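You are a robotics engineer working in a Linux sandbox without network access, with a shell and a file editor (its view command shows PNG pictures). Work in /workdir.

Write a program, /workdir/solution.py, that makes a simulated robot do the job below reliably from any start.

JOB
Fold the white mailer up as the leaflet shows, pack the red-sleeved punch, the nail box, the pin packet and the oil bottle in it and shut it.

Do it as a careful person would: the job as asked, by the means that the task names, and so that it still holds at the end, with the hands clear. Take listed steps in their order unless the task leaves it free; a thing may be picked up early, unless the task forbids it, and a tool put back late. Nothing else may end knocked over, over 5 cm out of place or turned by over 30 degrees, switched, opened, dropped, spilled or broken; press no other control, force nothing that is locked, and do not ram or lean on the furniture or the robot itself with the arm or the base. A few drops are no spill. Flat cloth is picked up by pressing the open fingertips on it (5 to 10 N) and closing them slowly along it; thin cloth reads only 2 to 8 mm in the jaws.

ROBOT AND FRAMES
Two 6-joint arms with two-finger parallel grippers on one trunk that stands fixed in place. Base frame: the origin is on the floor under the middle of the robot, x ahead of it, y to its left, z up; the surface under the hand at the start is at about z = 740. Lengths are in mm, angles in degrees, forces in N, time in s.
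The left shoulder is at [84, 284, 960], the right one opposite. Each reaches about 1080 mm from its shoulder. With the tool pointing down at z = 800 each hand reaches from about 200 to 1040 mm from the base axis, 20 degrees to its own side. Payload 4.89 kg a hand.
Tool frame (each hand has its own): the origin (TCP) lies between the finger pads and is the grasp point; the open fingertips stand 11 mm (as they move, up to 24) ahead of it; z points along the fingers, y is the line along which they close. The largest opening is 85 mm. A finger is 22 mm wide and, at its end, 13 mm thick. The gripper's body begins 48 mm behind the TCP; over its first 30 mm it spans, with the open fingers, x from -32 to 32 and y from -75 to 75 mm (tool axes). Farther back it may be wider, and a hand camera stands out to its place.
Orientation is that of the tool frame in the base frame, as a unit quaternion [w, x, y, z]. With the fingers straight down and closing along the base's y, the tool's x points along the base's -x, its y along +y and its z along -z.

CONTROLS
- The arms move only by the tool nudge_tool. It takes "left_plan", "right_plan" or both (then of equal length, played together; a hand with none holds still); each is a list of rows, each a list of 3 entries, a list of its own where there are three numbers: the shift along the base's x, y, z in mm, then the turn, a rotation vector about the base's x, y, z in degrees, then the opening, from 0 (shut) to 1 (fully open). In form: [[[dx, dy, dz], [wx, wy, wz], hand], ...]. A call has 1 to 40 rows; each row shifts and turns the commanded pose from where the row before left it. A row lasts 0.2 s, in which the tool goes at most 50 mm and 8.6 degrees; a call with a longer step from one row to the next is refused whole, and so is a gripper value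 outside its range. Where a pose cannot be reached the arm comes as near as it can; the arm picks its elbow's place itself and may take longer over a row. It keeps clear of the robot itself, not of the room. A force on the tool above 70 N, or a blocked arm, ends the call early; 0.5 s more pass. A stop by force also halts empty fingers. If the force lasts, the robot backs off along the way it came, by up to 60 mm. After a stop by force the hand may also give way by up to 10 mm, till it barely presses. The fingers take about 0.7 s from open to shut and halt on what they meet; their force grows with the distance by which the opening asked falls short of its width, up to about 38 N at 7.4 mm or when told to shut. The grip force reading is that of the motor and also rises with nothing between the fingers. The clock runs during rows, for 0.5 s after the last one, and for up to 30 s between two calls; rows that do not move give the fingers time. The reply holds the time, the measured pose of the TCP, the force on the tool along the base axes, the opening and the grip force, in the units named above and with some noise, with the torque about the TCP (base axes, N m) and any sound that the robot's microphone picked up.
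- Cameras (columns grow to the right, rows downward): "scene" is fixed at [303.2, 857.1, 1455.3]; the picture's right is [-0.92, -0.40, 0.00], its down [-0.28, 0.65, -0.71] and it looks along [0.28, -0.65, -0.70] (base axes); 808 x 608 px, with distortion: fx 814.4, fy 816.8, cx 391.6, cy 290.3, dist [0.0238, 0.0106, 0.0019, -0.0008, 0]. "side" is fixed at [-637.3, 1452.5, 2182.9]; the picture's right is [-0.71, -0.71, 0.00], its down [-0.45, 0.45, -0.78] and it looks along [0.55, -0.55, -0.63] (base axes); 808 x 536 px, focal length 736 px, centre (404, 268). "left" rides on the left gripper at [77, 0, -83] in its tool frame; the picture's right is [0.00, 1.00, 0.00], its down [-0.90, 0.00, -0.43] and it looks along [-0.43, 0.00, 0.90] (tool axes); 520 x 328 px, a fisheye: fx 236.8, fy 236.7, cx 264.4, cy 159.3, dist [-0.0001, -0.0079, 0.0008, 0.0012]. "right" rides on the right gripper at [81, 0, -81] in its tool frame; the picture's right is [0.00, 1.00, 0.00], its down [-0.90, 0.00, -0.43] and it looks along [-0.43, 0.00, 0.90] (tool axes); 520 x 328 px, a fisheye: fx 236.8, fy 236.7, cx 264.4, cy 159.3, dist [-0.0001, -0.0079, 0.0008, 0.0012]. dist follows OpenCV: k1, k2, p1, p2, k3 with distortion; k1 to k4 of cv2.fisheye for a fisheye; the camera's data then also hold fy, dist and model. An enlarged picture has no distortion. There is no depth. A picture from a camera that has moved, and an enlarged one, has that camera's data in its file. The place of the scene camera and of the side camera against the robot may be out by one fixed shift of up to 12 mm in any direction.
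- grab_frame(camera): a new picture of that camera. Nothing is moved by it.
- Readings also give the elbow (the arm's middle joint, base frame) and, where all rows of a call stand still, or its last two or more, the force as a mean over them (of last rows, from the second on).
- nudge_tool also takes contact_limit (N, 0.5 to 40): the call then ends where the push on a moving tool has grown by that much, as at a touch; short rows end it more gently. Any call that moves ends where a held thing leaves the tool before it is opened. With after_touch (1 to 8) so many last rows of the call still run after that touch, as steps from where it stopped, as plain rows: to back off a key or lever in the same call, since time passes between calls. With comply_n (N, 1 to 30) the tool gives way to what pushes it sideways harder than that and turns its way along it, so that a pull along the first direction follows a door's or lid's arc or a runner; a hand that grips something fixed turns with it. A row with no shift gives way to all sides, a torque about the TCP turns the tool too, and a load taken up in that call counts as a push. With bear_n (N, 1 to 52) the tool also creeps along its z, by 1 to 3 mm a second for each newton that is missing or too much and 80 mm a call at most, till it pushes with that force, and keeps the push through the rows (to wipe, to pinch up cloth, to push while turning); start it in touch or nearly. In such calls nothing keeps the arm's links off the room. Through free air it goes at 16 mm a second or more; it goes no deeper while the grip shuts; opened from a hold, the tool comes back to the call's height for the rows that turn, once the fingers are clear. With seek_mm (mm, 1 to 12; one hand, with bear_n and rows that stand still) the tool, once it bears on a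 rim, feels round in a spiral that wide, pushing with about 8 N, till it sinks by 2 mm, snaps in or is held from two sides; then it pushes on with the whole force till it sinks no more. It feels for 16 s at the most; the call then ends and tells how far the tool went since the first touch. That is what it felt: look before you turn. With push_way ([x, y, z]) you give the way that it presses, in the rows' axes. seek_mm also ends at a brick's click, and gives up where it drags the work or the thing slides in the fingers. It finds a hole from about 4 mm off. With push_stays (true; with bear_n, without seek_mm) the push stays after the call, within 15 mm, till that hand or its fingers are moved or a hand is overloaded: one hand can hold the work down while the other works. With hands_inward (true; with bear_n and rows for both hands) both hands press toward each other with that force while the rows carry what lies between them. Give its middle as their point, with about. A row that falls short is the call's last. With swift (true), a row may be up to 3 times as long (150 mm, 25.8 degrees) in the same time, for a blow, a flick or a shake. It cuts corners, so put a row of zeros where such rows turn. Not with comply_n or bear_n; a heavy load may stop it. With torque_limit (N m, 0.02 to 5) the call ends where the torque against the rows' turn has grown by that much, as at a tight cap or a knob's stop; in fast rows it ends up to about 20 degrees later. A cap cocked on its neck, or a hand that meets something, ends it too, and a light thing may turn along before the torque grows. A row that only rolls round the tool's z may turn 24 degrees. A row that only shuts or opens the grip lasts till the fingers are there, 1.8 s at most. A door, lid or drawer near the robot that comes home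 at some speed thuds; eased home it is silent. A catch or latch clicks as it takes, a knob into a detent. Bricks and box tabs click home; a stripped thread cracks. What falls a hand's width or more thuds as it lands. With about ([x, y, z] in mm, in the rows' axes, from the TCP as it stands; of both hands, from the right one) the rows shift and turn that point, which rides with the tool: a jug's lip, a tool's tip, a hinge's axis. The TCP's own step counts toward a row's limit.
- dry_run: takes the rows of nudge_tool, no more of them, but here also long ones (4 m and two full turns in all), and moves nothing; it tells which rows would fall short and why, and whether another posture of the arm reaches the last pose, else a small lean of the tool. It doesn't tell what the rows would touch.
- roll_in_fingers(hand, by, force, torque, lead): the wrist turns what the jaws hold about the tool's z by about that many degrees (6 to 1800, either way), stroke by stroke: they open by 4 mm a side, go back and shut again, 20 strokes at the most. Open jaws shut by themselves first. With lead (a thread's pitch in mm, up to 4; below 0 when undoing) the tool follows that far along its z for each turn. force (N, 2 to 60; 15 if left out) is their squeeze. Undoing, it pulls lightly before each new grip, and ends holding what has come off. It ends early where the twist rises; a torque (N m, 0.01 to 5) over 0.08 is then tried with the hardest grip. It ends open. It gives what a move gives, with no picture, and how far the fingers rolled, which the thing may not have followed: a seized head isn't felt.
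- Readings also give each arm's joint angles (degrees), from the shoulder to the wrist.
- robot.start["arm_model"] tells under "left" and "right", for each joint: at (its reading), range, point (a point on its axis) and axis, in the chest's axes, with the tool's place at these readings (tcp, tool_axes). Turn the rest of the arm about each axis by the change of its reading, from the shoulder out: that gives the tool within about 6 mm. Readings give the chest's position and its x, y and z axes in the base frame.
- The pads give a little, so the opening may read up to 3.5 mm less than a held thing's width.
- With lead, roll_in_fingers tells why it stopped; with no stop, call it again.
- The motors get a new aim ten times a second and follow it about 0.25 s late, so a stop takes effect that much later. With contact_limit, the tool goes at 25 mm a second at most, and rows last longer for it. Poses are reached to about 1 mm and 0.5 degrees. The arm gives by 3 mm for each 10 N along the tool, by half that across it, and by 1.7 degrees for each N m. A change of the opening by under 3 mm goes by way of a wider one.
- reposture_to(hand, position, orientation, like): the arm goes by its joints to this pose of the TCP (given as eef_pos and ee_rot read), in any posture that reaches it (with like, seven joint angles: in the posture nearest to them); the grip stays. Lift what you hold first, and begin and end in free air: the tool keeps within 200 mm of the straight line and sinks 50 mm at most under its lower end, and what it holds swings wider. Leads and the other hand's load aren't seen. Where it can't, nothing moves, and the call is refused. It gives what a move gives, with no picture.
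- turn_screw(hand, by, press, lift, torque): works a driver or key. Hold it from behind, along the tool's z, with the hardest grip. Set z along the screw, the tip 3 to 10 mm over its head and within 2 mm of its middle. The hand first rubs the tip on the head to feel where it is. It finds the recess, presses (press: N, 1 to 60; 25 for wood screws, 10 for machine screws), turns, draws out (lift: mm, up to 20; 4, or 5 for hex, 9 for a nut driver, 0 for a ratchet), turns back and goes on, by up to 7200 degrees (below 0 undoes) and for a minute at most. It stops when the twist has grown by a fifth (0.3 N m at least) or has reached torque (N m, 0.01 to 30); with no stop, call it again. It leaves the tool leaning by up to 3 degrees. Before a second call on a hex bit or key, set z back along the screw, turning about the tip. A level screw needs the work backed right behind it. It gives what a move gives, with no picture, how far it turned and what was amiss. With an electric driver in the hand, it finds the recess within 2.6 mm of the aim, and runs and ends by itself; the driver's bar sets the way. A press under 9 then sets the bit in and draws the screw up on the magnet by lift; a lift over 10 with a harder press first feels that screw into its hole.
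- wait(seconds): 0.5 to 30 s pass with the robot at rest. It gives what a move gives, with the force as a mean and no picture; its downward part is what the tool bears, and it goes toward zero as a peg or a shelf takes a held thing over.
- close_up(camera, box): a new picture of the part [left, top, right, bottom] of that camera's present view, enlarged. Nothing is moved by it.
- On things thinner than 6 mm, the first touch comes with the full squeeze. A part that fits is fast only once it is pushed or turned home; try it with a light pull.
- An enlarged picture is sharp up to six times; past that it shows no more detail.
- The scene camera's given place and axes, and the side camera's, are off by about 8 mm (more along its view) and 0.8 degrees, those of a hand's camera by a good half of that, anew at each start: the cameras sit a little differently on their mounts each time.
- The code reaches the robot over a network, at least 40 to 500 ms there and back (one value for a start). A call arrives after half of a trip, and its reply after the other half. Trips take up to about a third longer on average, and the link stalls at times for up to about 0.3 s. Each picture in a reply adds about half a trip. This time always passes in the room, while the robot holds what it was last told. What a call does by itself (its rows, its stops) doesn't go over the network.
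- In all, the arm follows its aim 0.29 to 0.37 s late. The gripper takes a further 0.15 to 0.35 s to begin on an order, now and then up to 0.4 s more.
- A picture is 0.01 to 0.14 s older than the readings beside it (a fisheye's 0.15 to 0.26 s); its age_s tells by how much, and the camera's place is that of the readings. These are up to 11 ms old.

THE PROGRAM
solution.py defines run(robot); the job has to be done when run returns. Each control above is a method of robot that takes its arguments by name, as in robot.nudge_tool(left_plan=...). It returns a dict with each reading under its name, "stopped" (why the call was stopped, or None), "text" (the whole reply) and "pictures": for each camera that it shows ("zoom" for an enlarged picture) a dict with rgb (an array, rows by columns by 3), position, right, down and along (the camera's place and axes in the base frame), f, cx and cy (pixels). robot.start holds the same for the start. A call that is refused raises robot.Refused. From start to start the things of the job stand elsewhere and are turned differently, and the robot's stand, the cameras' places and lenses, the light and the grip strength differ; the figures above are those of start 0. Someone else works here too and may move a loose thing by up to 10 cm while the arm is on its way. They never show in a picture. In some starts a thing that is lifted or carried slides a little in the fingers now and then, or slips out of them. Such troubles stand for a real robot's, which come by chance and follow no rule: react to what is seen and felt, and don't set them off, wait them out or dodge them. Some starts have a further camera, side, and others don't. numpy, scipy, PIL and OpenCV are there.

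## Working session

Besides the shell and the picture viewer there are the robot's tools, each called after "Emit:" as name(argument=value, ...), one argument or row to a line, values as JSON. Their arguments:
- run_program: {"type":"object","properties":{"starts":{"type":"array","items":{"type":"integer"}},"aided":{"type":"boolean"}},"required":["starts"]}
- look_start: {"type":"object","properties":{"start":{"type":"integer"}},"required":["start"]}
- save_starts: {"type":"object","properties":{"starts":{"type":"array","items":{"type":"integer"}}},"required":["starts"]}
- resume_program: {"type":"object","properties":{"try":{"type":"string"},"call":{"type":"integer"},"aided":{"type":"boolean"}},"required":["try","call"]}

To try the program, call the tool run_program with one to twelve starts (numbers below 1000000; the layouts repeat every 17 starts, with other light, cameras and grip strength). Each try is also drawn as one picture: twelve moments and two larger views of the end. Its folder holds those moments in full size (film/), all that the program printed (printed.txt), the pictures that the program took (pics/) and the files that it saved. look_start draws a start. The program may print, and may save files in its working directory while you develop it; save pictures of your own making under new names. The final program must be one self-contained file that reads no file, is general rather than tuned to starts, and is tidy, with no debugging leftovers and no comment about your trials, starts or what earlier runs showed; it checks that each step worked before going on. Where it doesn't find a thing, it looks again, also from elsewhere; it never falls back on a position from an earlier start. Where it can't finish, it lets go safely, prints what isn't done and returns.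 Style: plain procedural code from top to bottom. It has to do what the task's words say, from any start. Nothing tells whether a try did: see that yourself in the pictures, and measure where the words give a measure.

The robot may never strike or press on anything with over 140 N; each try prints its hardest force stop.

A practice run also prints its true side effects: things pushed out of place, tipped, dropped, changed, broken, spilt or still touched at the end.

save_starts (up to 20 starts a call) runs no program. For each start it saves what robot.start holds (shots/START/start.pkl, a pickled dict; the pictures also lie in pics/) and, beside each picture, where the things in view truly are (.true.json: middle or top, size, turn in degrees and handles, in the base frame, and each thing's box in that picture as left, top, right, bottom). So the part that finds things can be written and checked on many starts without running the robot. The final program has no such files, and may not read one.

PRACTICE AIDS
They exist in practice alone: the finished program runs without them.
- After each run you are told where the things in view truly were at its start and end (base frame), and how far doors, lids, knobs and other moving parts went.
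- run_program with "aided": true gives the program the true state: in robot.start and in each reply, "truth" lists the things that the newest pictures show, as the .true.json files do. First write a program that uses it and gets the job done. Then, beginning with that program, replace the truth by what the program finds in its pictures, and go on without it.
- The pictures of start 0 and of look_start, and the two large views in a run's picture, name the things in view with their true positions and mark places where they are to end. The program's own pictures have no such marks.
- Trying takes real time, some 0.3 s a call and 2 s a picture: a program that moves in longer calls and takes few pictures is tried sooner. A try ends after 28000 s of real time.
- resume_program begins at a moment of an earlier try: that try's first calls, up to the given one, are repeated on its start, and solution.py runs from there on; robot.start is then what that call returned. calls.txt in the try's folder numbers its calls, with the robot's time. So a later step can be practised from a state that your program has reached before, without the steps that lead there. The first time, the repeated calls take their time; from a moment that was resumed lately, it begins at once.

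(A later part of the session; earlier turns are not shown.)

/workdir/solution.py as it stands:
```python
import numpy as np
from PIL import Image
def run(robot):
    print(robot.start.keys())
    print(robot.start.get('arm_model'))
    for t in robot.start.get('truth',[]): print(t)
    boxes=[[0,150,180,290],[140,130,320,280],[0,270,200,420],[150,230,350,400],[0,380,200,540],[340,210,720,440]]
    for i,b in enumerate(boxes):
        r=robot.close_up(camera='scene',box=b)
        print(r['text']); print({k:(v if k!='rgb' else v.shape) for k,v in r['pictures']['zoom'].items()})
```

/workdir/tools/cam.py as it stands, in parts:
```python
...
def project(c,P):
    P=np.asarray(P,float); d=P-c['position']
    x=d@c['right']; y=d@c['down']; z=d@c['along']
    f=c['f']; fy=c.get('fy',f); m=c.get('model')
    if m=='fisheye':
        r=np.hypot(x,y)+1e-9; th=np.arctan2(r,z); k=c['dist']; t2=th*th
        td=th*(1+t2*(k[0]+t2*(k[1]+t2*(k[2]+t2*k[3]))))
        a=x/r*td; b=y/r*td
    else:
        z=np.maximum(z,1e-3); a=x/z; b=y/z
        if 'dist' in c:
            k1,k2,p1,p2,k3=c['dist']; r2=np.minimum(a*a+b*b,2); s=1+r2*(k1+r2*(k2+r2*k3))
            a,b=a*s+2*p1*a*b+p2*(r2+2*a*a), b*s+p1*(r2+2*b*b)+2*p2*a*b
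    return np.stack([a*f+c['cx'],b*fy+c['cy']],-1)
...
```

View /workdir/v/blank.png

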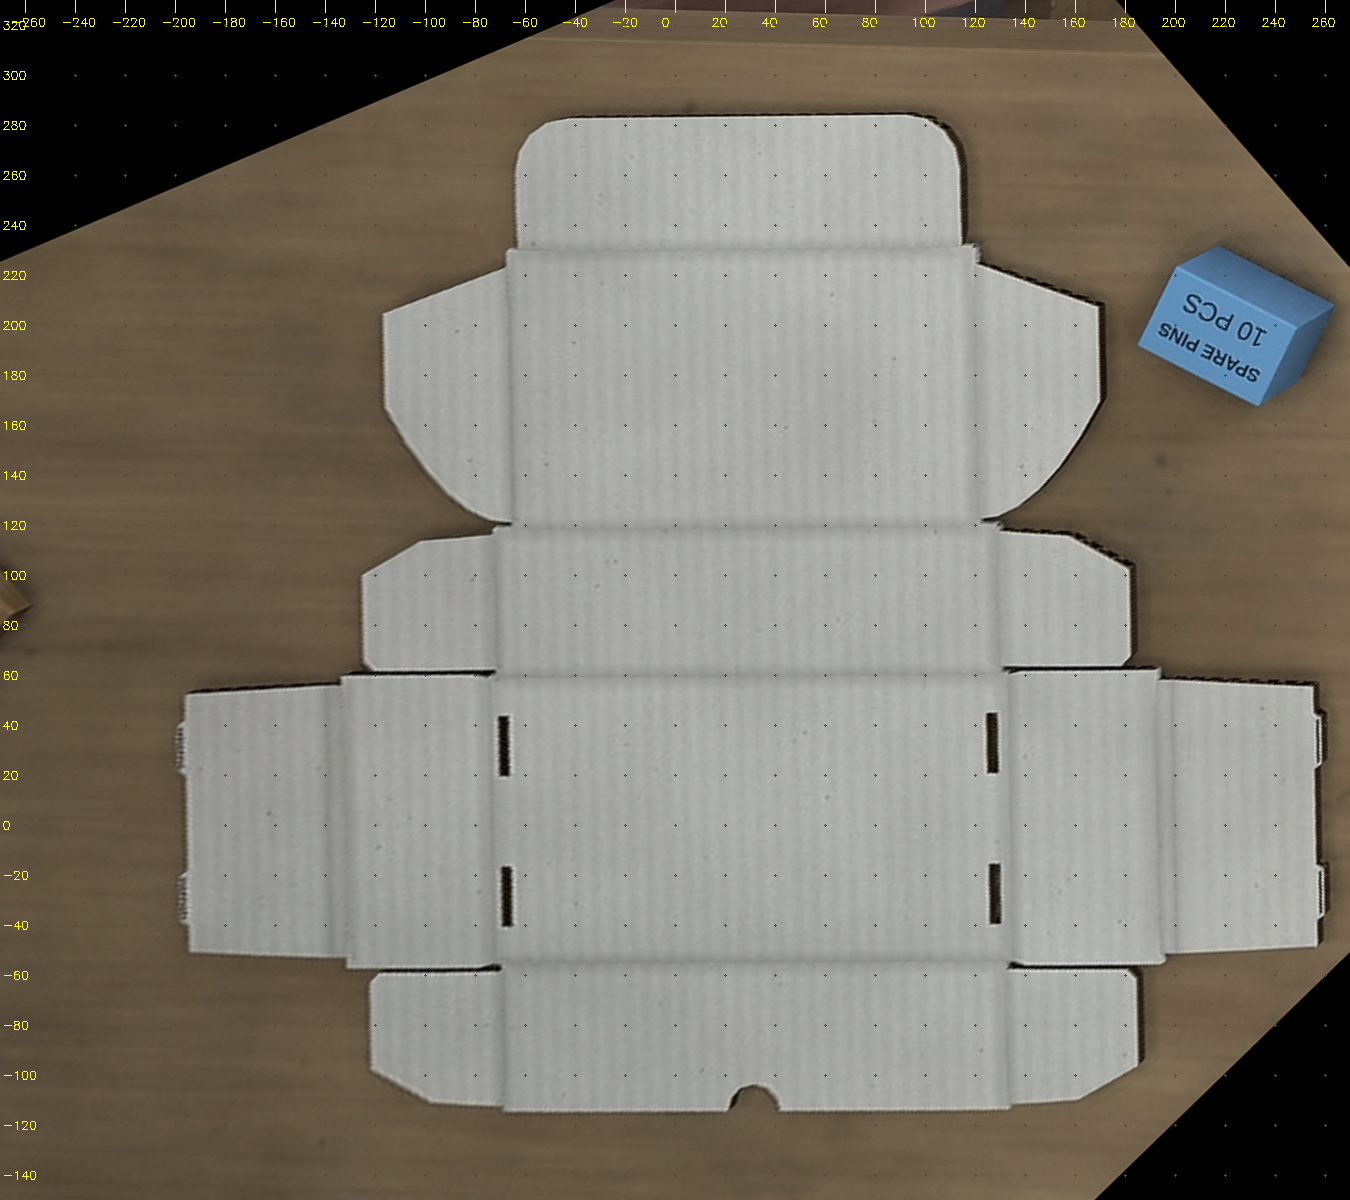

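```bash
cd /workdir
cat > lib.py <<'EOF'
import numpy as np
from scipy.spatial.transform import Rotation as Rot
HANDS=('left','right')
S={}
def A(*a): return np.array(a,float)
def unit(v): v=np.asarray(v,float); return v/np.linalg.norm(v)
def rot(axis,deg): return Rot.from_rotvec(unit(axis)*np.radians(deg)).as_matrix()
def qmat(q): return Rot.from_quat([q[1],q[2],q[3],q[0]]).as_matrix()
def meas(h):
    r=S['r']; return np.array(r[h+'_eef_pos'],float),qmat(r[h+'_ee_rot'])
def force(h): return np.array(S['r'][h+'_contact_force'],float)
def sync(h):
    p,R=meas(h); S[h]=[p,R,S[h][2]]
def init(robot):
    S['robot']=robot; S['r']=robot.start; S['T']={}; S['n']=0
    for h in HANDS:
        S[h]=[0,0,robot.start[h+'_width']/85]; sync(h)
        S[h][2]=min(1,max(0,S[h][2]))
    note(robot.start)
def note(r):
    for t in r.get('truth',[]) or []:
        S['T'][t['name'].replace('white mailer ','')]=dict(t,t=r.get('t'))
def setframe(o=None,yaw=None):
    if o is None:
        m=S['T']['white mailer']; o=m['centre']; yaw=m['yaw']
    S['o']=A(o[0],o[1],740); S['B']=rot([0,0,1],yaw)
def W(p): return S['o']+S['B']@np.asarray(p,float)
def L(p): return S['B'].T@(np.asarray(p,float)-S['o'])
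def tool(cam,z=(0,0,-1)):
    z=unit(z); x=np.asarray(cam,float); x=unit(x-z*(x@z)); return np.stack([x,np.cross(z,x),z],1)
def tiplen(g):
    return 11+13*(1-g*g)
def rows(h,way,n_min=1,step=45,turn=8):
    p,R,g=S[h]; out=[]
    for w in way:
        q=p if w[0] is None else np.asarray(w[0],float); Q=R if w[1] is None else w[1]; k=g if w[2] is None else w[2]
        rv=np.degrees(Rot.from_matrix(Q@R.T).as_rotvec())
        n=int(max(w[3] if len(w)>3 else 1,np.ceil(np.linalg.norm(q-p)/step),np.ceil(np.linalg.norm(rv)/turn)))
        for i in range(n): out.append([((q-p)/n).tolist(),(rv/n).tolist(),float(g+(k-g)*(i+1)/n)])
        p,R,g=q,Q,k
    return out,[p,R,g]
def go(left=None,right=None,step=45,turn=8,**kw):
    plans={}; ends={}
    for h,w in (('left',left),('right',right)):
        if w: plans[h],ends[h]=rows(h,w,step=step,turn=turn)
    n=max(len(p) for p in plans.values())
    for h in plans: plans[h]+=[[[0,0,0],[0,0,0],ends[h][2]]]*(n-len(plans[h]))
    for i in range(0,n,40):
        r=S['robot'].nudge_tool(**{h+'_plan':[[a,b,min(1,max(0,c))] for a,b,c in p[i:i+40]] for h,p in plans.items()},**kw)
        S['r']=r; note(r); S['n']+=1
        if r['stopped']:
            print('   STOP',S['n'],str(r['stopped'])[:200])
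            for h in plans: S[h][2]=ends[h][2]; sync(h)
            return r
    for h in plans: S[h]=ends[h]
    return r
def TP(p,R,g,n=1):
    """waypoint: fingertip middle at p, orientation R (both blank frame)"""
    R=S['B']@R
    return (W(p)-R[:,2]*tiplen(g),R,g,n)
def look(cam='scene'):
    r=S['robot'].grab_frame(camera=cam); note(r); S['n']+=1; return r
def zoom(box,cam='scene'):
    r=S['robot'].close_up(camera=cam,box=[int(b) for b in box]); note(r); S['n']+=1; return r
def show(tag,names=()):
    s=f"{S['n']:3d} {tag:10s} t={S['r']['t']:.0f}"
    for h in HANDS:
        p,R=meas(h); g=S['r'][h+'_width']
        s+=f" |{h[0]} tip{np.round(L(p+R[:,2]*tiplen(g/85)),1).tolist()} F{np.round(S['B'].T@force(h),1).tolist()} w{g}"
    print(s)
    if names: print('       ',{n:(S['T'][n]['now'] if S['T'][n]['t']==S['r']['t'] else str(S['T'][n]['now'])+'?') for n in names if n in S['T']})
def project(c,P):
    P=np.asarray(P,float); d=P-c['position']
    x=d@c['right']; y=d@c['down']; z=d@c['along']
    f=c['f']; fy=c.get('fy',f); m=c.get('model')
    if m=='fisheye':
        r=np.hypot(x,y)+1e-9; th=np.arctan2(r,z); k=c['dist']; t2=th*th
        td=th*(1+t2*(k[0]+t2*(k[1]+t2*(k[2]+t2*k[3]))))
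        a=x/r*td; b=y/r*td
    else:
        z=np.maximum(z,1e-3); a=x/z; b=y/z
        if 'dist' in c:
            k1,k2,p1,p2,k3=c['dist']; r2=np.minimum(a*a+b*b,2); s=1+r2*(k1+r2*(k2+r2*k3))
            a,b=a*s+2*p1*a*b+p2*(r2+2*a*a), b*s+p1*(r2+2*b*b)+2*p2*a*b
    return np.stack([a*f+c['cx'],b*fy+c['cy']],-1)
def snap(p=(0,0,40),half=200,cam='scene'):
    if cam not in S: S[cam]=look(cam)['pictures'][cam]
    c=S[cam]; q=project(c,W(p)); w=c['f']*half/np.linalg.norm(W(p)-c['position'])
    H,Wd=c['rgb'].shape[:2]
    return zoom([max(0,q[0]-w),max(0,q[1]-.75*w),min(Wd,q[0]+w),min(H,q[1]+.75*w)],cam)
EOF
cat > mk <<'EOF'
#!/bin/bash
cat lib.py "$@" > solution.py; python3 -m py_compile solution.py
EOF
chmod +x mk; mkdir -p e
cat > tools/sheet.py <<'EOF'
import sys,glob,os
from PIL import Image, ImageDraw
# sheet.py rundir pattern cols width [first last]
d=sys.argv[1]
if not os.path.isdir(d): d=sorted(glob.glob(f'/workdir/runs/{d}*'))[-1]
fs=sorted(glob.glob(f'{d}/pics/*{sys.argv[2]}*.png')); cols=int(sys.argv[3]); w=int(sys.argv[4])
if len(sys.argv)>5: fs=[f for f in fs if int(sys.argv[5])<=int(os.path.basename(f).split('_')[0])<=int(sys.argv[6])]
ims=[Image.open(f) for f in fs]; h=int(w*ims[0].size[1]/ims[0].size[0])
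W=Image.new('RGB',(cols*w,h*((len(ims)+cols-1)//cols)))
for j,(f,im) in enumerate(zip(fs,ims)):
    im=im.resize((w,h),Image.LANCZOS); ImageDraw.Draw(im).text((3,3),os.path.basename(f)[:-4],fill=(255,255,0)); W.paste(im,((j%cols)*w,(j//cols)*h))
W.save('/workdir/v/s.png'); print(d,len(fs),W.size)
EOF
cat > e/e1.py <<'EOF'
def run(robot):
    init(robot); setframe()
    D=tool((0,-1,0))
    r=go(right=[TP((60,0,100),D,0)])
    print(r['text']); print(r.keys()); print(r.get('pictures',{}).keys()); print([t['name'] for t in r.get('truth',[])])
    show('above')
    go(right=[TP((60,0,15),D,0)]); show('15')
    r=go(right=[TP((60,0,-10),D,0,25)],contact_limit=3); print(r['text']); show('touch')
    go(right=[(None,None,None,3)]); show('still')
    for i in range(4):
        go(right=[(S['right'][0]-A(0,0,1),None,None),(None,None,None,3)]); show('press')
    snap((60,0,40),100)
    # left: open, at the table
    for g in (1,.75,.5,.25,0):
        go(left=[TP((-270,0,60),D,g,4)]); go(left=[TP((-270,0,10),D,g)])
        go(left=[TP((-270,0,-10),D,g,40)],contact_limit=2); go(left=[(None,None,None,3)]); show('g%.2f'%g); print(S['r']['left_eef_pos'])
        if g in(1,0): snap((-270,0,30),80); look('left')
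        go(left=[TP((-270,0,60),D,g,2)])
    # how near may the hands come
    for d in (200,160,140,120,100,80,60):
        rw,_=rows('left',[TP((60-d,0,10),D,0)],step=1000)
        r=robot.dry_run(left_plan=rw); print(d,r['text'][:300])
EOF
./mk e/e1.py
```

```text
(no output)
```

Emit:
run_program(
  starts=[4],
  aided=true,
)

```text
start 4: the program ran to its end; ended at 63 s after 46 calls; force stops 0; side effects: set box is still touched; picture: runs/003_start4/film.png
truly, at the start (base frame, mm): white mailer middle [575.0, -139.0, 741.0], turned -86.0 degrees; red-sleeved punch middle [576.0, -459.0, 762.0], turned -48.0 degrees; white mailer inside top [579.0, -139.0, 743.0], turned -86.0 degrees; nail box middle [560.0, 330.0, 751.0], turned -100.0 degrees; pin packet middle [723.0, 122.0, 749.0], turned 125.0 degrees; oil bottle middle [718.0, 273.0, 749.0], turned 101.0 degrees; white mailer right front ear middle [497.0, -277.0, 741.0], turned to -0.0 degrees (shut 90.0, open 0.0); white mailer front wall middle [486.0, -146.0, 741.0], turned to 0.0 degrees (shut 90.0, open 0.0); white mailer right outer wall middle [586.0, -278.0, 741.0], turned to -0.0 degrees (shut 90.0, open 0.0); white mailer right wall top middle [589.0, -312.0, 741.0], turned to 0.0 degrees (shut 90.0, open 0.0); white mailer right inner wall middle [591.0, -345.0, 741.0], turned to 0.0 degrees (shut 90.0, open 0.0); white mailer right back ear middle [673.0, -263.0, 741.0], turned to 0.0 degrees (shut 90.0, open 0.0); white mailer left inner wall middle [559.0, 66.0, 741.0], turned to 0.0 degrees (shut 90.0, open 0.0); white mailer back wall middle [665.0, -132.0, 741.0], turned to -0.0 degrees (shut 90.0, open 0.0); white mailer left front ear middle [477.0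, -16.0, 741.0], turned to -0.0 degrees (shut 90.0, open 0.0); white mailer left wall top middle [562.0, 33.0, 741.0], turned to 0.0 degrees (shut 90.0, open 0.0)
truly, at the end (base frame, mm): white mailer middle [576.0, -139.0, 741.0], turned -85.0 degrees; red-sleeved punch middle [576.0, -459.0, 762.0], turned -48.0 degrees; white mailer inside top [580.0, -139.0, 743.0], turned -85.0 degrees; nail box middle [560.0, 330.0, 751.0], turned -100.0 degrees; pin packet middle [723.0, 122.0, 749.0], turned 125.0 degrees; oil bottle middle [718.0, 273.0, 749.0], turned 101.0 degrees; white mailer right outer wall middle [587.0, -278.0, 742.0], turned to 0.0 degrees (shut 90.0, open 0.0); white mailer left inner wall middle [559.0, 66.0, 741.0], turned to 0.0 degrees (shut 90.0, open 0.0); white mailer front wall middle [487.0, -146.0, 742.0], turned to 0.0 degrees (shut 90.0, open 0.0); white mailer back wall middle [665.0, -132.0, 741.0], turned to 0.0 degrees (shut 90.0, open 0.0); white mailer right front ear middle [498.0, -277.0, 742.0], turned to 0.0 degrees (shut 90.0, open 0.0); white mailer right wall top middle [589.0, -311.0, 742.0], turned to -0.0 degrees (shut 90.0, open 0.0); white mailer right back ear middle [674.0, -263.0, 742.0], turned to 0.0 degrees (shut 90.0, open 0.0); white mailer left wall top middle [562.0, 33.0, 741.0], turned to -0.0 degrees (shut 90.0, open 0.0); white mailer right inner wall middle [592.0, -345.0, 742.0], turned to -0.0 degrees (shut 90.0, open 0.0); white mailer left outer wall middle [565.0, -1.0, 741.0], turned to 0.0 degrees (shut 90.0, open 0.0)
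truly, parts that move: white mailer right front ear turns from 90 (shut) to 0 (open) degrees: -0 at the start, -0 to -0 on the way, -0 at the end; white mailer front wall turns from 90 (shut) to 0 (open) degrees: 0 at the start, 0 to 0 on the way, 0 at the end; white mailer right outer wall turns from 90 (shut) to 0 (open) degrees: -0 at the start, -0 to -0 on the way, 0 at the end; white mailer right wall top turns from 90 (shut) to 0 (open) degrees: 0 at the start, 0 to 0 on the way, 0 at the end; white mailer right inner wall turns from 90 (shut) to 0 (open) degrees: 0 at the start, 0 to 0 on the way, -0 at the end; white mailer right back ear turns from 90 (shut) to 0 (open) degrees: 0 at the start, 0 to 0 on the way, 0 at the end; white mailer left inner wall turns from 90 (shut) to 0 (open) degrees: 0 at the start, 0 to 0 on the way, 0 at the end; white mailer back wall turns from 90 (shut) to 0 (open) degrees: -0 at the start, -0 to -0 on the way, 0 at the end
-9.2, 260.1] F[-0.5, 0.0, 0.4] w85.1 |r tip[59.3, -1.0, 2.9] F[0.6, -1.1, 5.9] w0.0
  7 press      t=12 |l tip[-405.9, -9.3, 260.1] F[-1.3, 0.8, 0.3] w85.1 |r tip[59.2, -1.0, 2.9] F[0.3, -1.4, 7.4] w0.0
  8 press      t=14 |l tip[-405.9, -9.3, 260.1] F[-1.2, 0.6, 0.1] w85.1 |r tip[59.2, -1.0, 2.9] F[0.8, -2.3, 8.0] w0.0
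   STOP 13 stopped in row 17 (left hand): the force on the tool changed by as much as was asked; the commanded pose now lies on the row's line, as far along as the tool got
 14 g1.00      t=22 |l tip[-267.8, -0.5, 2.9] F[0.2, 0.5, 0.3] w85.1 |r tip[59.2, -0.9, 3.0] F[-0.5, -0.4, 0.7] w0.0
[555.8, 128.1, 753.9]
   STOP 20 stopped in row 14 (left hand): the force on the tool changed by as much as was asked; the commanded pose now lies on the row's line, as far along as the tool got
 21 g0.75      t=30 |l tip[-269.2, -0.2, 4.7] F[-0.6, -0.4, 0.1] w64.6 |r tip[59.2, -1.0, 3.0] F[-0.6, -0.2, 0.0] w0.0
[556.0, 129.5, 761.2]
   STOP 25 stopped in row 20 (left hand): the force on the tool changed by as much as was asked; the commanded pose now lies on the row's line, as far along as the tool got
 26 g0.50      t=40 |l tip[-269.1, -0.8, 1.1] F[0.3, -0.4, 0.5] w42.6 |r tip[59.2, -1.0, 3.0] F[-0.5, 0.3, 1.1] w0.0
[555.4, 129.4, 761.8]
   STOP 30 stopped in row 21 (left hand): the force on the tool changed by as much as was asked; the commanded pose now lies on the row's line, as far along as the tool got
 31 g0.25      t=51 |l tip[-270.7, 1.1, 0.8] F[-0.2, 0.1, 0.9] w20.6 |r tip[59.2, -1.0, 3.0] F[-0.3, -0.1, -0.4] w0.0
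[557.2, 131.1, 764.0]
   STOP 35 stopped in row 22 (left hand): the force on the tool changed by as much as was asked; the commanded pose now lies on the row's line, as far along as the tool got
 36 g0.00      t=61 |l tip[-269.8, -0.7, 0.4] F[0.5, -1.0, 0.0] w0.2 |r tip[59.2, -1.0, 3.0] F[0.1, 0.2, -0.5] w0.0
[555.5, 130.1, 764.4]
200 every row is in reach
160 every row is in reach
140 every row is in reach
120 every row is in reach
100 every row is in reach
80 left hand would fall short: row 1 (row 1: the arm would meet the other arm; short by 11.0 mm and 0.0 degrees; no clear posture reaches the last pose from here; it does with the tool turned by [-15.0, -1.0, 0.0] degrees about the base axes)
60 left hand would fall short: row 1 (row 1: the arm would meet the other arm; short by 31.0 mm and 0.0 degrees; no clear posture reaches the last pose from here; it does with the tool turned by [-15.0, -1.0, 0.0] degrees about the base axes)
```

```bash
cd /workdir; head -c 3800 runs/003_start4/printed.txt | cut -c1-400; head -5 runs/003_start4/calls.txt | cut -c1-300; ls runs/003_start4/pics | grep png | tr '\n' ' '; python3 tools/sheet.py 003 zoom 3 640
```

```text
t: 1.6
left_eef_pos: [537.6, 265.3, 1011.1]
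left_ee_rot: [0.0, 0.0, 1.0, 0.0]
left_contact_force: [0.1, 0.4, -0.6]
left_ft_torque: [-0.02, -0.04, -0.01]
left_width: 85.1
left_grasp_force: 0.0
left_joint angles: [2.5, 2.0, 0.0, 107.7, 109.8, 90.0, 2.5]
left_elbow: [72.6, 412.2, 1385.9]
right_eef_pos: [576.6, -197.9, 866.7]
right_ee_rot: [-0.002, -0.034, 0.999, 0.0]
right_contact_force: [0.6, 0.3, 0.1]
right_ft_torque: [-0.01, -0.03, -0.01]
right_width: 0.0
right_grasp_force: 26.1
right_joint angles: [9.5, 20.1, 0.0, 109.6, 129.5, 90.0, 5.6]
right_elbow: [205.8, -387.9, 1357.8]
right joints allow a turn about the tool's z of: [170.0, -180.0]
chest position: [-0.1, 0.9, 960.0]
chest axes: [[1.0, 0.0001, 0.0], [-0.0001, 1.0, 0.0], [0.0, 0.0, 1.0]]
dict_keys(['stopped', 'text', 't', 'left_eef_pos', 'left_ee_rot', 'left_contact_force', 'left_ft_torque', 'left_width', 'left_grasp_force', 'left_joint angles', 'left_elbow', 'right_eef_pos', 'right_ee_rot', 'right_contact_force', 'right_ft_torque', 'right_width', 'right_grasp_force', 'right_joint angles', 'right_elbow', "right joints allow a turn about the tool's z of", 'chest position', 'chest a
dict_keys([])
['white mailer', 'red-sleeved punch', 'white mailer inside', 'nail box', 'pin packet', 'oil bottle', 'white mailer right outer wall', 'white mailer front wall', 'white mailer back wall', 'white mailer right front ear', 'white mailer right wall top', 'white mailer right back ear', 'white mailer right inner wall', 'white mailer lid', 'white mailer right lid wing', 'white mailer left outer wall']
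  1 above      t=2 |l tip[-405.9, -9.1, 260.1] F[-0.4, 0.1, -0.6] w85.1 |r tip[58.9, -2.6, 102.7] F[-0.3, 0.6, 0.1] w0.0
  2 15         t=3 |l tip[-405.8, -9.3, 260.1] F[0.3, -0.1, -0.1] w85.1 |r tip[60.2, -2.0, 15.1] F[-0.2, 0.5, -0.2] w0.0
   STOP 3 stopped in row 16 (right hand): the force on the tool changed by as much as was asked; the commanded pose now lies on the row's line, as far along as the tool got
t: 6.4
left_eef_pos: [537.6, 265.2, 1011.0]
left_ee_rot: [0.0, 0.0, 1.0, 0.0]
left_contact_force: [0.6, -0.8, -0.5]
left_ft_torque: [0.0, 0.01, -0.03]
left_width: 85.1
left_grasp_force: 0.0
left_joint angles: [2.5, 2.0, 0.0, 107.7, 109.8, 90.0, 2.5]
left_elbow: [72.6, 412.2, 1385.9]
right_eef_pos: [578.1, -198.3, 766.8]
right_ee_rot: [0.0, -0.035, 0.999, 0.0]
right_contact_force: [-0.3, 0.8, 0.8]
right_ft_torque: [0.02, -0.01, 0.01]
right_width: 0.0
right_grasp_force: 22.2
right_joint angles: [9.3, 30.6, 0.0, 113.4, 143.9, 90.0, 5.4]
right_elbow: [271.9, -378.2, 1327.5]
right joints allow a turn about the tool's z of: [170.0, -180.0]
chest position: [-0.1, 0.9, 960.0]
chest axes: [[1.0, 0.0, 0.0], [0.0, 1.0, 0.0], [0.0, 0.0, 1.0]]
stopped in row 16 (right hand): the force on the tool changed by as much as was asked; the commanded pose now lies on the row's line, as far along as the tool got
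  3 touch      t=6 |l tip[-405.8, -9.1, 260.0] F[0.8, 0.5, -0.5] w85.1 |r tip[59.4, -1.0, 2.8] F[-0.8, -0.2, 0.8] w0.0
  4 still      t=8 |l tip[-405.8, -9.1, 260.0] F[0.1, -0.5, 0.7] w85.1 |r tip[59.4, -1.1, 2.8] F[0.5, 0.1, 0.5] w0.0
  5 press      t=9 |l tip[-405.8, -9.2, 260.1] F[0.5, 0.8, -0.2] w85.1 |r tip[59.2, -1.0, 3.0] F[1.0, -0.4, 4.0] w0.0
  6 press      t=11 |l tip[-405.9, -9.2, 260.1] F[-0.5, 0.0, 0.4] w85.1 |r tip[59.3, -1.0, 2.9] F[0.6, -1.1, 5.9] w0.0
  7 press      t=12 |l tip[-405.9, -9.3, 260.1] F[-1.3, 0.8, 0.3] w85.1 |r tip[59.2, -1.0, 2.9] F[0.3, -1.4, 7.4] w0.0
  8 press      t=14 |l tip[-405.9, -9.3, 260.1] F[-1.2, 0.6, 0.1] w85.1 |r tip[59.2, -1.0, 2.9] F[0.8, -2.3, 8.0] w0.0
   STOP 13 stopped in row 17 (left hand): the force on the tool changed by as much as was asked; the commanded pose now lies on the row's line, as far along as the tool got
 14 
1 1.6 s nudge_tool
2 2.7 s nudge_tool
3 6.4 s nudge_tool
4 7.6 s nudge_tool
5 9.1 s nudge_tool
000_left.png 000_right.png 000_scene.png 000_side.png 011_scene.png 012_zoom.png 018_zoom.png 019_left.png 047_zoom.png 048_left.png /workdir/runs/003_start4 3 (1920, 482)
```

View /workdir/v/s.png

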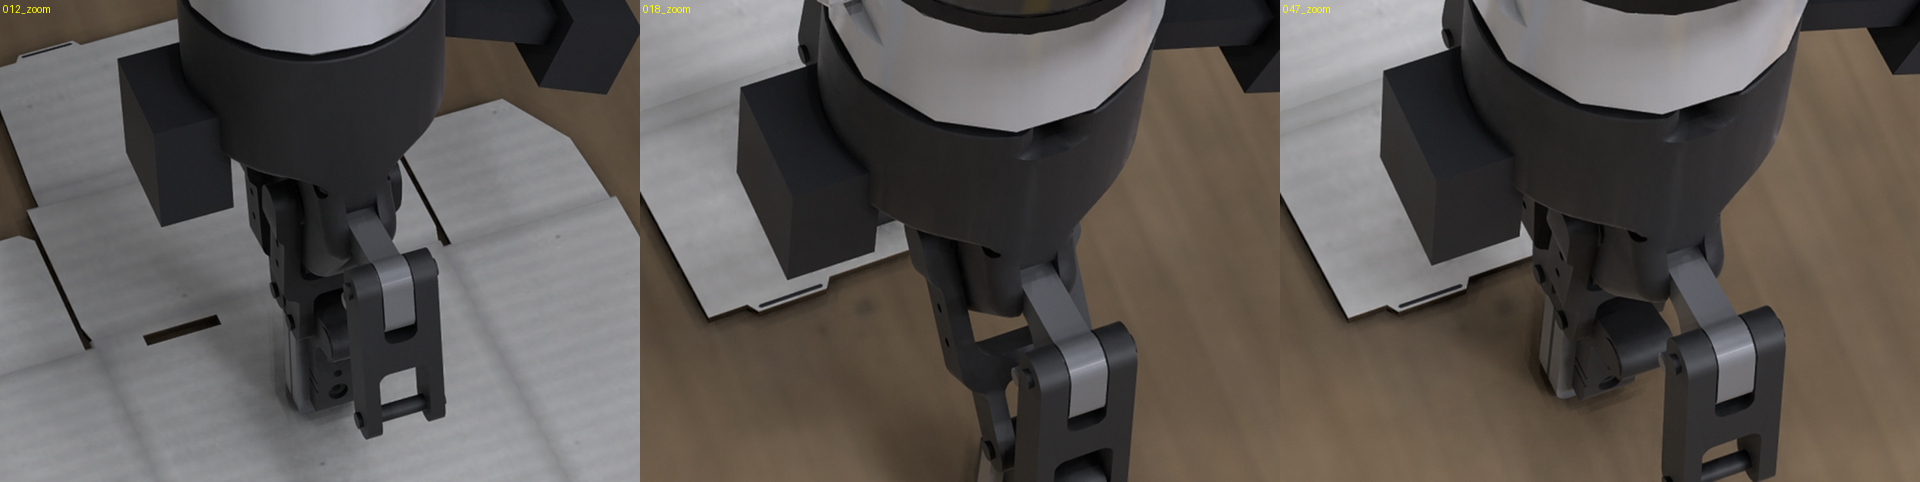

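```bash
cd /workdir; python3 - <<'EOF'
s=open('lib.py').read()
s=s.replace("return 11+13*(1-g*g)","return np.sqrt(57.2**2-(g*42.5-5.7)**2)-32.8")
s=s.replace("str(r['stopped'])[:200]","str(r['stopped'])[:110]")
s+='''
def hold(h,p,R,g=0,n=15):
    go(**{h:[TP(A(*p)+A(0,0,40),R,g),TP(A(*p)+A(0,0,6),R,g,2)]})
    r=go(**{h:[(None,None,None,4)]},bear_n=n,push_stays=True); sync(h); return r
def here(h):
    p,R=meas(h); return L(p+R[:,2]*tiplen(S[h][2]))
def ang(*names):
    return ' '.join(f"{n}={S['T'][n]['now']}{'' if S['T'][n]['t']==S['r']['t'] else '?'}" for n in names if n in S['T'])
def brief(tag,h,*names):
    m=S['T']['white mailer']
    print(f"{S['n']:3d} {tag:9s} {h[0]} tip{np.round(here(h),1).tolist()} F{np.round(S['B'].T@force(h),1).tolist()} oF{np.round(S['B'].T@force(HANDS[h=='left']),0).tolist()}",ang(*names),'M',np.round(L(m['centre'])).astype(int).tolist(),m['yaw'],m['tilt'])
'''
open('lib.py','w').write(s)
EOF
cat > e/e2.py <<'EOF'
def run(robot):
    init(robot); setframe()
    D=tool((0,-1,0)); FW='front wall'
    r=hold('right',(70,25,3),D); print(r['text'][-200:]); brief('held','right')
    h='left'; u=-50
    go(left=[TP((u,-140,120),D,0),TP((u,-140,8),D,0)])
    go(left=[TP((u,-140,-5),D,0,10)],contact_limit=3); brief('table',h,FW)
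    z0=here(h)[2]+0.3
    go(left=[TP((u,-140,z0),D,0)])
    go(left=[TP((u,-120,z0),D,0,16)],contact_limit=4); brief('edge',h,FW)
    v0=here(h)[1]
    go(left=[TP((u,v0+1,z0),D,0),(None,None,None,2)]); brief('push',h,FW)
    def arc(a,r=59): return TP((u,-59-r*np.cos(np.radians(a))-(-119-v0)+0,z0+ r*np.sin(np.radians(a))*0.9),D,0)
    for a in (5,10,20,30,45):
        go(left=[arc(a),(None,None,None,3)]); brief(f'a{a}',h,FW)
    snap()
    def arc2(a,r=45):
        a=np.radians(a); return TP((u,-59-r*np.cos(a)-11*(1 if a<np.pi/2 else -1)*(1 if a<np.pi/2 else -1),r*np.sin(a)+1),D,0)
    for top in (60,90,110,130):
        go(left=[TP((u,-150,25),D,0,2)]); brief('released',h,FW)
        go(left=[(None,None,None,20)]); brief('later',h,FW)
        go(left=[TP((u,-150,5),D,0,2)]+[arc2(a) for a in range(10,top+1,10)]+[(None,None,None,5)]); brief(f'to{top}',h,FW)
        go(left=[arc2(a) for a in range(top,29,-10)])
    go(left=[TP((u,-150,25),D,0,2)]); brief('released',h,FW)
    note(robot.wait(seconds=30)); go(left=[(None,None,None,2)]); brief('later',h,FW)
    snap()
EOF
./mk e/e2.py
```

```text
(no output)
```

Emit:
run_program(
  starts=[4],
  aided=true,
)

```text
start 4: the program ran to its end; ended at 103 s after 34 calls; force stops 0; side effects: set box is still touched; picture: runs/004_start4/film.png
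truly, at the start (base frame, mm): white mailer middle [575.0, -139.0, 741.0], turned -86.0 degrees; red-sleeved punch middle [576.0, -459.0, 762.0], turned -48.0 degrees; white mailer inside top [579.0, -139.0, 743.0], turned -86.0 degrees; nail box middle [560.0, 330.0, 751.0], turned -100.0 degrees; pin packet middle [723.0, 122.0, 749.0], turned 125.0 degrees; oil bottle middle [718.0, 273.0, 749.0], turned 101.0 degrees; white mailer right front ear middle [497.0, -277.0, 741.0], turned to -0.0 degrees (shut 90.0, open 0.0); white mailer front wall middle [486.0, -146.0, 741.0], turned to 0.0 degrees (shut 90.0, open 0.0); white mailer right outer wall middle [586.0, -278.0, 741.0], turned to -0.0 degrees (shut 90.0, open 0.0); white mailer right wall top middle [589.0, -312.0, 741.0], turned to 0.0 degrees (shut 90.0, open 0.0); white mailer right inner wall middle [591.0, -345.0, 741.0], turned to 0.0 degrees (shut 90.0, open 0.0); white mailer right back ear middle [673.0, -263.0, 741.0], turned to 0.0 degrees (shut 90.0, open 0.0); white mailer left inner wall middle [559.0, 66.0, 741.0], turned to 0.0 degrees (shut 90.0, open 0.0); white mailer back wall middle [665.0, -132.0, 741.0], turned to -0.0 degrees (shut 90.0, open 0.0); white mailer left front ear middle [477.0, -16.0, 741.0], turned to -0.0 degrees (shut 90.0, open 0.0); white mailer left wall top middle [562.0, 33.0, 741.0], turned to 0.0 degrees (shut 90.0, open 0.0)
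truly, at the end (base frame, mm): white mailer middle [577.0, -139.0, 741.0], turned -86.0 degrees; red-sleeved punch middle [576.0, -459.0, 762.0], turned -48.0 degrees; white mailer inside top [581.0, -139.0, 743.0], turned -86.0 degrees; nail box middle [560.0, 330.0, 751.0], turned -100.0 degrees; pin packet middle [723.0, 122.0, 749.0], turned 125.0 degrees; oil bottle middle [718.0, 273.0, 749.0], turned 101.0 degrees; white mailer right outer wall middle [586.0, -278.0, 742.0], turned to 0.0 degrees (shut 90.0, open 0.0); white mailer front wall middle [488.0, -145.0, 742.0], turned to 0.7 degrees (shut 90.0, open 0.0); white mailer right back ear middle [674.0, -264.0, 742.0], turned to 0.0 degrees (shut 90.0, open 0.0); white mailer back wall middle [667.0, -133.0, 741.0], turned to 0.0 degrees (shut 90.0, open 0.0); white mailer right wall top middle [588.0, -311.0, 742.0], turned to -0.0 degrees (shut 90.0, open 0.0); white mailer left front ear middle [481.0, -14.0, 742.0], turned to -0.0 degrees (shut 90.0, open 0.0); white mailer right front ear middle [498.0, -275.0, 742.0], turned to -0.0 degrees (shut 90.0, open 0.0); white mailer right inner wall middle [591.0, -345.0, 742.0], turned to -0.0 degrees (shut 90.0, open 0.0); white mailer right lid wing middle [763.0, -247.0, 741.0], turned to 0.0 degrees (shut 90.0, open 0.0); white mailer lid middle [754.0, -127.0, 742.0], turned to -0.0 degrees (shut 90.0, open 0.0)
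truly, parts that move: white mailer right front ear turns from 90 (shut) to 0 (open) degrees: -0 at the start, -0 to -0 on the way, 0 at the end; white mailer front wall turns from 90 (shut) to 0 (open) degrees: 0 at the start, 0 to 0 on the way, 0 at the end; white mailer right outer wall turns from 90 (shut) to 0 (open) degrees: -0 at the start, -0 to -0 on the way, 0 at the end; white mailer right wall top turns from 90 (shut) to 0 (open) degrees: 0 at the start, 0 to 0 on the way, 0 at the end; white mailer right inner wall turns from 90 (shut) to 0 (open) degrees: 0 at the start, 0 to 0 on the way, 0 at the end; white mailer right back ear turns from 90 (shut) to 0 (open) degrees: 0 at the start, 0 to 0 on the way, 0 at the end; white mailer left inner wall turns from 90 (shut) to 0 (open) degrees: 0 at the start, 0 to 0 on the way, 0 at the end; white mailer back wall turns from 90 (shut) to 0 (open) degrees: -0 at the start, -0 to -0 on the way, 0 at the end
 11 (left hand): the force on the tool changed by as much as was asked; the commanded pose now l
  6 edge      l tip[-50.1, -129.1, 0.4] F[-0.0, -0.3, -0.6] oF[-1.0, -1.0, 15.0] front wall=0.1 M [0, 2, 1] -86.0 0
  7 push      l tip[-49.5, -128.5, -0.0] F[-1.3, -0.8, 2.8] oF[0.0, -2.0, 14.0] front wall=0.1 M [0, 2, 1] -86.0 0
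  8 a5        l tip[-49.9, -129.1, 2.9] F[-0.5, -3.1, -1.5] oF[0.0, -1.0, 15.0] front wall=2.3 M [0, 2, 1] -86.0 0
  9 a10       l tip[-48.7, -126.8, 9.3] F[0.7, -0.3, -0.5] oF[-0.0, -1.0, 14.0] front wall=0.7 M [0, 2, 1] -86.0 0
 10 a20       l tip[-48.4, -125.6, 16.6] F[0.1, 0.3, -0.2] oF[0.0, -1.0, 14.0] front wall=0.7 M [0, 2, 1] -86.0 0
 11 a30       l tip[-49.8, -119.8, 25.2] F[0.2, -0.1, -0.9] oF[0.0, -2.0, 15.0] front wall=0.7 M [0, 2, 1] -86.0 0
 12 a45       l tip[-47.9, -110.6, 35.1] F[0.0, 0.0, -0.7] oF[0.0, 0.0, 15.0] front wall=0.7 M [0, 2, 1] -86.0 0
 15 released  l tip[-48.1, -151.6, 23.0] F[-0.8, 0.3, -1.3] oF[0.0, -1.0, 15.0] front wall=0.7 M [0, 2, 1] -86.0 0
 16 later     l tip[-48.2, -151.3, 23.1] F[1.6, -0.0, 0.9] oF[0.0, -1.0, 14.0] front wall=0.7 M [0, 2, 1] -86.0 0
 17 to60      l tip[-48.0, -93.4, 38.6] F[-0.3, 0.5, 0.0] oF[-0.0, -1.0, 15.0] front wall=0.7 M [0, 2, 1] -86.0 0
 19 released  l tip[-48.2, -149.9, 24.3] F[0.3, 0.1, 0.1] oF[1.0, -0.0, 15.0] front wall=0.7 M [0, 2, 1] -86.0 0
 20 later     l tip[-48.2, -149.7, 24.3] F[0.9, 0.1, 0.2] oF[1.0, -0.0, 15.0] front wall=0.7 M [0, 2, 1] -86.0 0
 21 to90      l tip[-48.4, -70.7, 46.0] F[-0.7, 0.4, -0.6] oF[0.0, -0.0, 15.0] front wall=0.7 M [0, 2, 1] -86.0 0
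 23 released  l tip[-49.1, -150.6, 23.5] F[-0.4, 0.3, 0.0] oF[1.0, 0.0, 14.0] front wall=0.7 M [0, 2, 1] -86.0 0
 24 later     l tip[-49.1, -150.3, 23.5] F[-0.3, -0.4, 0.3] oF[1.0, -1.0, 15.0] front wall=0.7 M [0, 2, 1] -86.0 0
 25 to110     l tip[-48.4, -56.2, 44.1] F[0.6, -0.2, 0.2] oF[1.0, -0.0, 14.0] front wall=0.7 M [0, 2, 1] -86.0 0
 27 released  l tip[-48.6, -148.9, 25.2] F[-0.2, 0.8, -0.4] oF[1.0, 1.0, 13.0] front wall=0.7 M [0, 2, 1] -86.0 0
 28 later     l tip[-48.8, -149.1, 25.2] F[-0.8, -0.1, -0.6] oF[-0.0, -0.0, 14.0] front wall=0.7 M [0, 2, 1] -86.0 0
 29 to130     l tip[-49.1, -41.8, 35.4] F[-0.8, 0.3, -0.1] oF[-0.0, 1.0, 15.0] front wall=0.7 M [0, 2, 1] -86.0 0
 31 released  l tip[-48.4, -151.5, 24.0] F[-0.0, -0.3, 0.3] oF[0.0, -1.0, 15.0] front wall=0.7 M [0, 2, 1] -86.0 0
 32 later     l tip[-48.5, -151.8, 24.2] F[-0.1, -0.1, -0.2] oF[-0.0, 0.0, 15.0] front wall=0.7 M [0, 2, 1] -86.0 0
```

```bash
cd /workdir; cat $(ls -d runs/* | tail -1)/printed.txt | cut -c1-220
```

```text
284.3, -379.3, 1316.7]
right joints allow a turn about the tool's z of: [170.0, -180.0]
chest position: [-0.4, 1.0, 960.0]
chest axes: [[1.0, 0.0, 0.0004], [0.0, 1.0, -0.0001], [-0.0004, 0.0001, 1.0]]
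  2 held      r tip[69.4, 22.6, 2.0] F[0.9, -3.7, 15.7] oF[0.0, -0.0, -0.0]  M [0, 0, 1] -86.0 0
   STOP 4 stopped in row 8 (left hand): the force on the tool changed by as much as was asked; the commanded pose now li
  4 table     l tip[-50.5, -140.2, -1.0] F[0.4, -0.0, 0.3] oF[1.0, -3.0, 15.0] front wall=0.0 M [0, 0, 1] -86.0 0
   STOP 6 stopped in row 11 (left hand): the force on the tool changed by as much as was asked; the commanded pose now l
  6 edge      l tip[-50.1, -129.1, 0.4] F[-0.0, -0.3, -0.6] oF[-1.0, -1.0, 15.0] front wall=0.1 M [0, 2, 1] -86.0 0
  7 push      l tip[-49.5, -128.5, -0.0] F[-1.3, -0.8, 2.8] oF[0.0, -2.0, 14.0] front wall=0.1 M [0, 2, 1] -86.0 0
  8 a5        l tip[-49.9, -129.1, 2.9] F[-0.5, -3.1, -1.5] oF[0.0, -1.0, 15.0] front wall=2.3 M [0, 2, 1] -86.0 0
  9 a10       l tip[-48.7, -126.8, 9.3] F[0.7, -0.3, -0.5] oF[-0.0, -1.0, 14.0] front wall=0.7 M [0, 2, 1] -86.0 0
 10 a20       l tip[-48.4, -125.6, 16.6] F[0.1, 0.3, -0.2] oF[0.0, -1.0, 14.0] front wall=0.7 M [0, 2, 1] -86.0 0
 11 a30       l tip[-49.8, -119.8, 25.2] F[0.2, -0.1, -0.9] oF[0.0, -2.0, 15.0] front wall=0.7 M [0, 2, 1] -86.0 0
 12 a45       l tip[-47.9, -110.6, 35.1] F[0.0, 0.0, -0.7] oF[0.0, 0.0, 15.0] front wall=0.7 M [0, 2, 1] -86.0 0
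 15 released  l tip[-48.1, -151.6, 23.0] F[-0.8, 0.3, -1.3] oF[0.0, -1.0, 15.0] front wall=0.7 M [0, 2, 1] -86.0 0
 16 later     l tip[-48.2, -151.3, 23.1] F[1.6, -0.0, 0.9] oF[0.0, -1.0, 14.0] front wall=0.7 M [0, 2, 1] -86.0 0
 17 to60      l tip[-48.0, -93.4, 38.6] F[-0.3, 0.5, 0.0] oF[-0.0, -1.0, 15.0] front wall=0.7 M [0, 2, 1] -86.0 0
 19 released  l tip[-48.2, -149.9, 24.3] F[0.3, 0.1, 0.1] oF[1.0, -0.0, 15.0] front wall=0.7 M [0, 2, 1] -86.0 0
 20 later     l tip[-48.2, -149.7, 24.3] F[0.9, 0.1, 0.2] oF[1.0, -0.0, 15.0] front wall=0.7 M [0, 2, 1] -86.0 0
 21 to90      l tip[-48.4, -70.7, 46.0] F[-0.7, 0.4, -0.6] oF[0.0, -0.0, 15.0] front wall=0.7 M [0, 2, 1] -86.0 0
 23 released  l tip[-49.1, -150.6, 23.5] F[-0.4, 0.3, 0.0] oF[1.0, 0.0, 14.0] front wall=0.7 M [0, 2, 1] -86.0 0
 24 later     l tip[-49.1, -150.3, 23.5] F[-0.3, -0.4, 0.3] oF[1.0, -1.0, 15.0] front wall=0.7 M [0, 2, 1] -86.0 0
 25 to110     l tip[-48.4, -56.2, 44.1] F[0.6, -0.2, 0.2] oF[1.0, -0.0, 14.0] front wall=0.7 M [0, 2, 1] -86.0 0
 27 released  l tip[-48.6, -148.9, 25.2] F[-0.2, 0.8, -0.4] oF[1.0, 1.0, 13.0] front wall=0.7 M [0, 2, 1] -86.0 0
 28 later     l tip[-48.8, -149.1, 25.2] F[-0.8, -0.1, -0.6] oF[-0.0, -0.0, 14.0] front wall=0.7 M [0, 2, 1] -86.0 0
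 29 to130     l tip[-49.1, -41.8, 35.4] F[-0.8, 0.3, -0.1] oF[-0.0, 1.0, 15.0] front wall=0.7 M [0, 2, 1] -86.0 0
 31 released  l tip[-48.4, -151.5, 24.0] F[-0.0, -0.3, 0.3] oF[0.0, -1.0, 15.0] front wall=0.7 M [0, 2, 1] -86.0 0
 32 later     l tip[-48.5, -151.8, 24.2] F[-0.1, -0.1, -0.2] oF[-0.0, 0.0, 15.0] front wall=0.7 M [0, 2, 1] -86.0 0
```

```bash
cd /workdir; cat >> lib.py <<'EOF'
def print(*a):
    with open('log.txt','a') as f: f.write(' '.join(str(x) for x in a)+'\n')
def tail(r): print('      ',[l[:200] for l in r['text'].split('\n') if not l.startswith(('t:','left','right','chest'))])
EOF
sed -i "s/print('   STOP',S\['n'\],str(r\['stopped'\])\[:110\])/print('   STOP',S['n'],str(r['stopped'])[11:90])/" lib.py
cat > lg <<'EOF'
#!/bin/bash
d=$(ls -d /workdir/runs/* | tail -1); [ -n "$1" ] && d=$(ls -d /workdir/runs/$1* | tail -1); echo $d $(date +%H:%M); cat $d/log.txt | cut -c1-${2:-230}; tail -5 $d/printed.txt 2>/dev/null| cut -c1-300
EOF
chmod +x lg
cat > e/e2.py <<'EOF'
def run(robot):
    init(robot); setframe()
    D=tool((0,-1,0)); FW='front wall'
    r=hold('right',(70,25,3),D,n=25); brief('held','right')
    h='left'; u=-50
    go(left=[TP((u,-140,120),D,0),TP((u,-140,8),D,0)])
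    go(left=[TP((u,-140,-5),D,0,10)],contact_limit=3); brief('table',h,FW)
    z0=here(h)[2]+0.5
    go(left=[TP((u,-140,z0),D,0)])
    go(left=[TP((u,-120,z0),D,0,16)],contact_limit=4); brief('edge',h,FW)
    way=(S['B']@A(0,1,0)).tolist()
    r=go(left=[(None,None,None,5)],bear_n=8,push_way=way,push_stays=True); tail(r); brief('push',h,FW)
    for i in range(4):
        r=go(left=[(S[h][0]+A(0,0,3),None,None,3)],bear_n=8,push_way=way,push_stays=True); tail(r); brief('up',h,FW)
        if S['T'][FW]['now']>15: break
    sync(h)
    snap()
    def arc2(a,r=45):
        a=np.radians(a); return TP((u,-59-r*np.cos(a)-11,r*np.sin(a)+1),D,0)
    for top in (40,60,90,110,130):
        go(left=[arc2(a) for a in range(10,top+1,10)]+[(None,None,None,8)]); brief(f'to{top}',h,FW)
        go(left=[arc2(a) for a in range(top,9,-10)]+[TP((u,-125,6),D,0,2)]); brief('released',h,FW)
        go(left=[(None,None,None,20)]); brief('later',h,FW)
    note(robot.wait(seconds=30)); go(left=[(None,None,None,2)]); brief('later',h,FW)
    snap()
EOF
./mk e/e2.py
```

```text
(no output)
```

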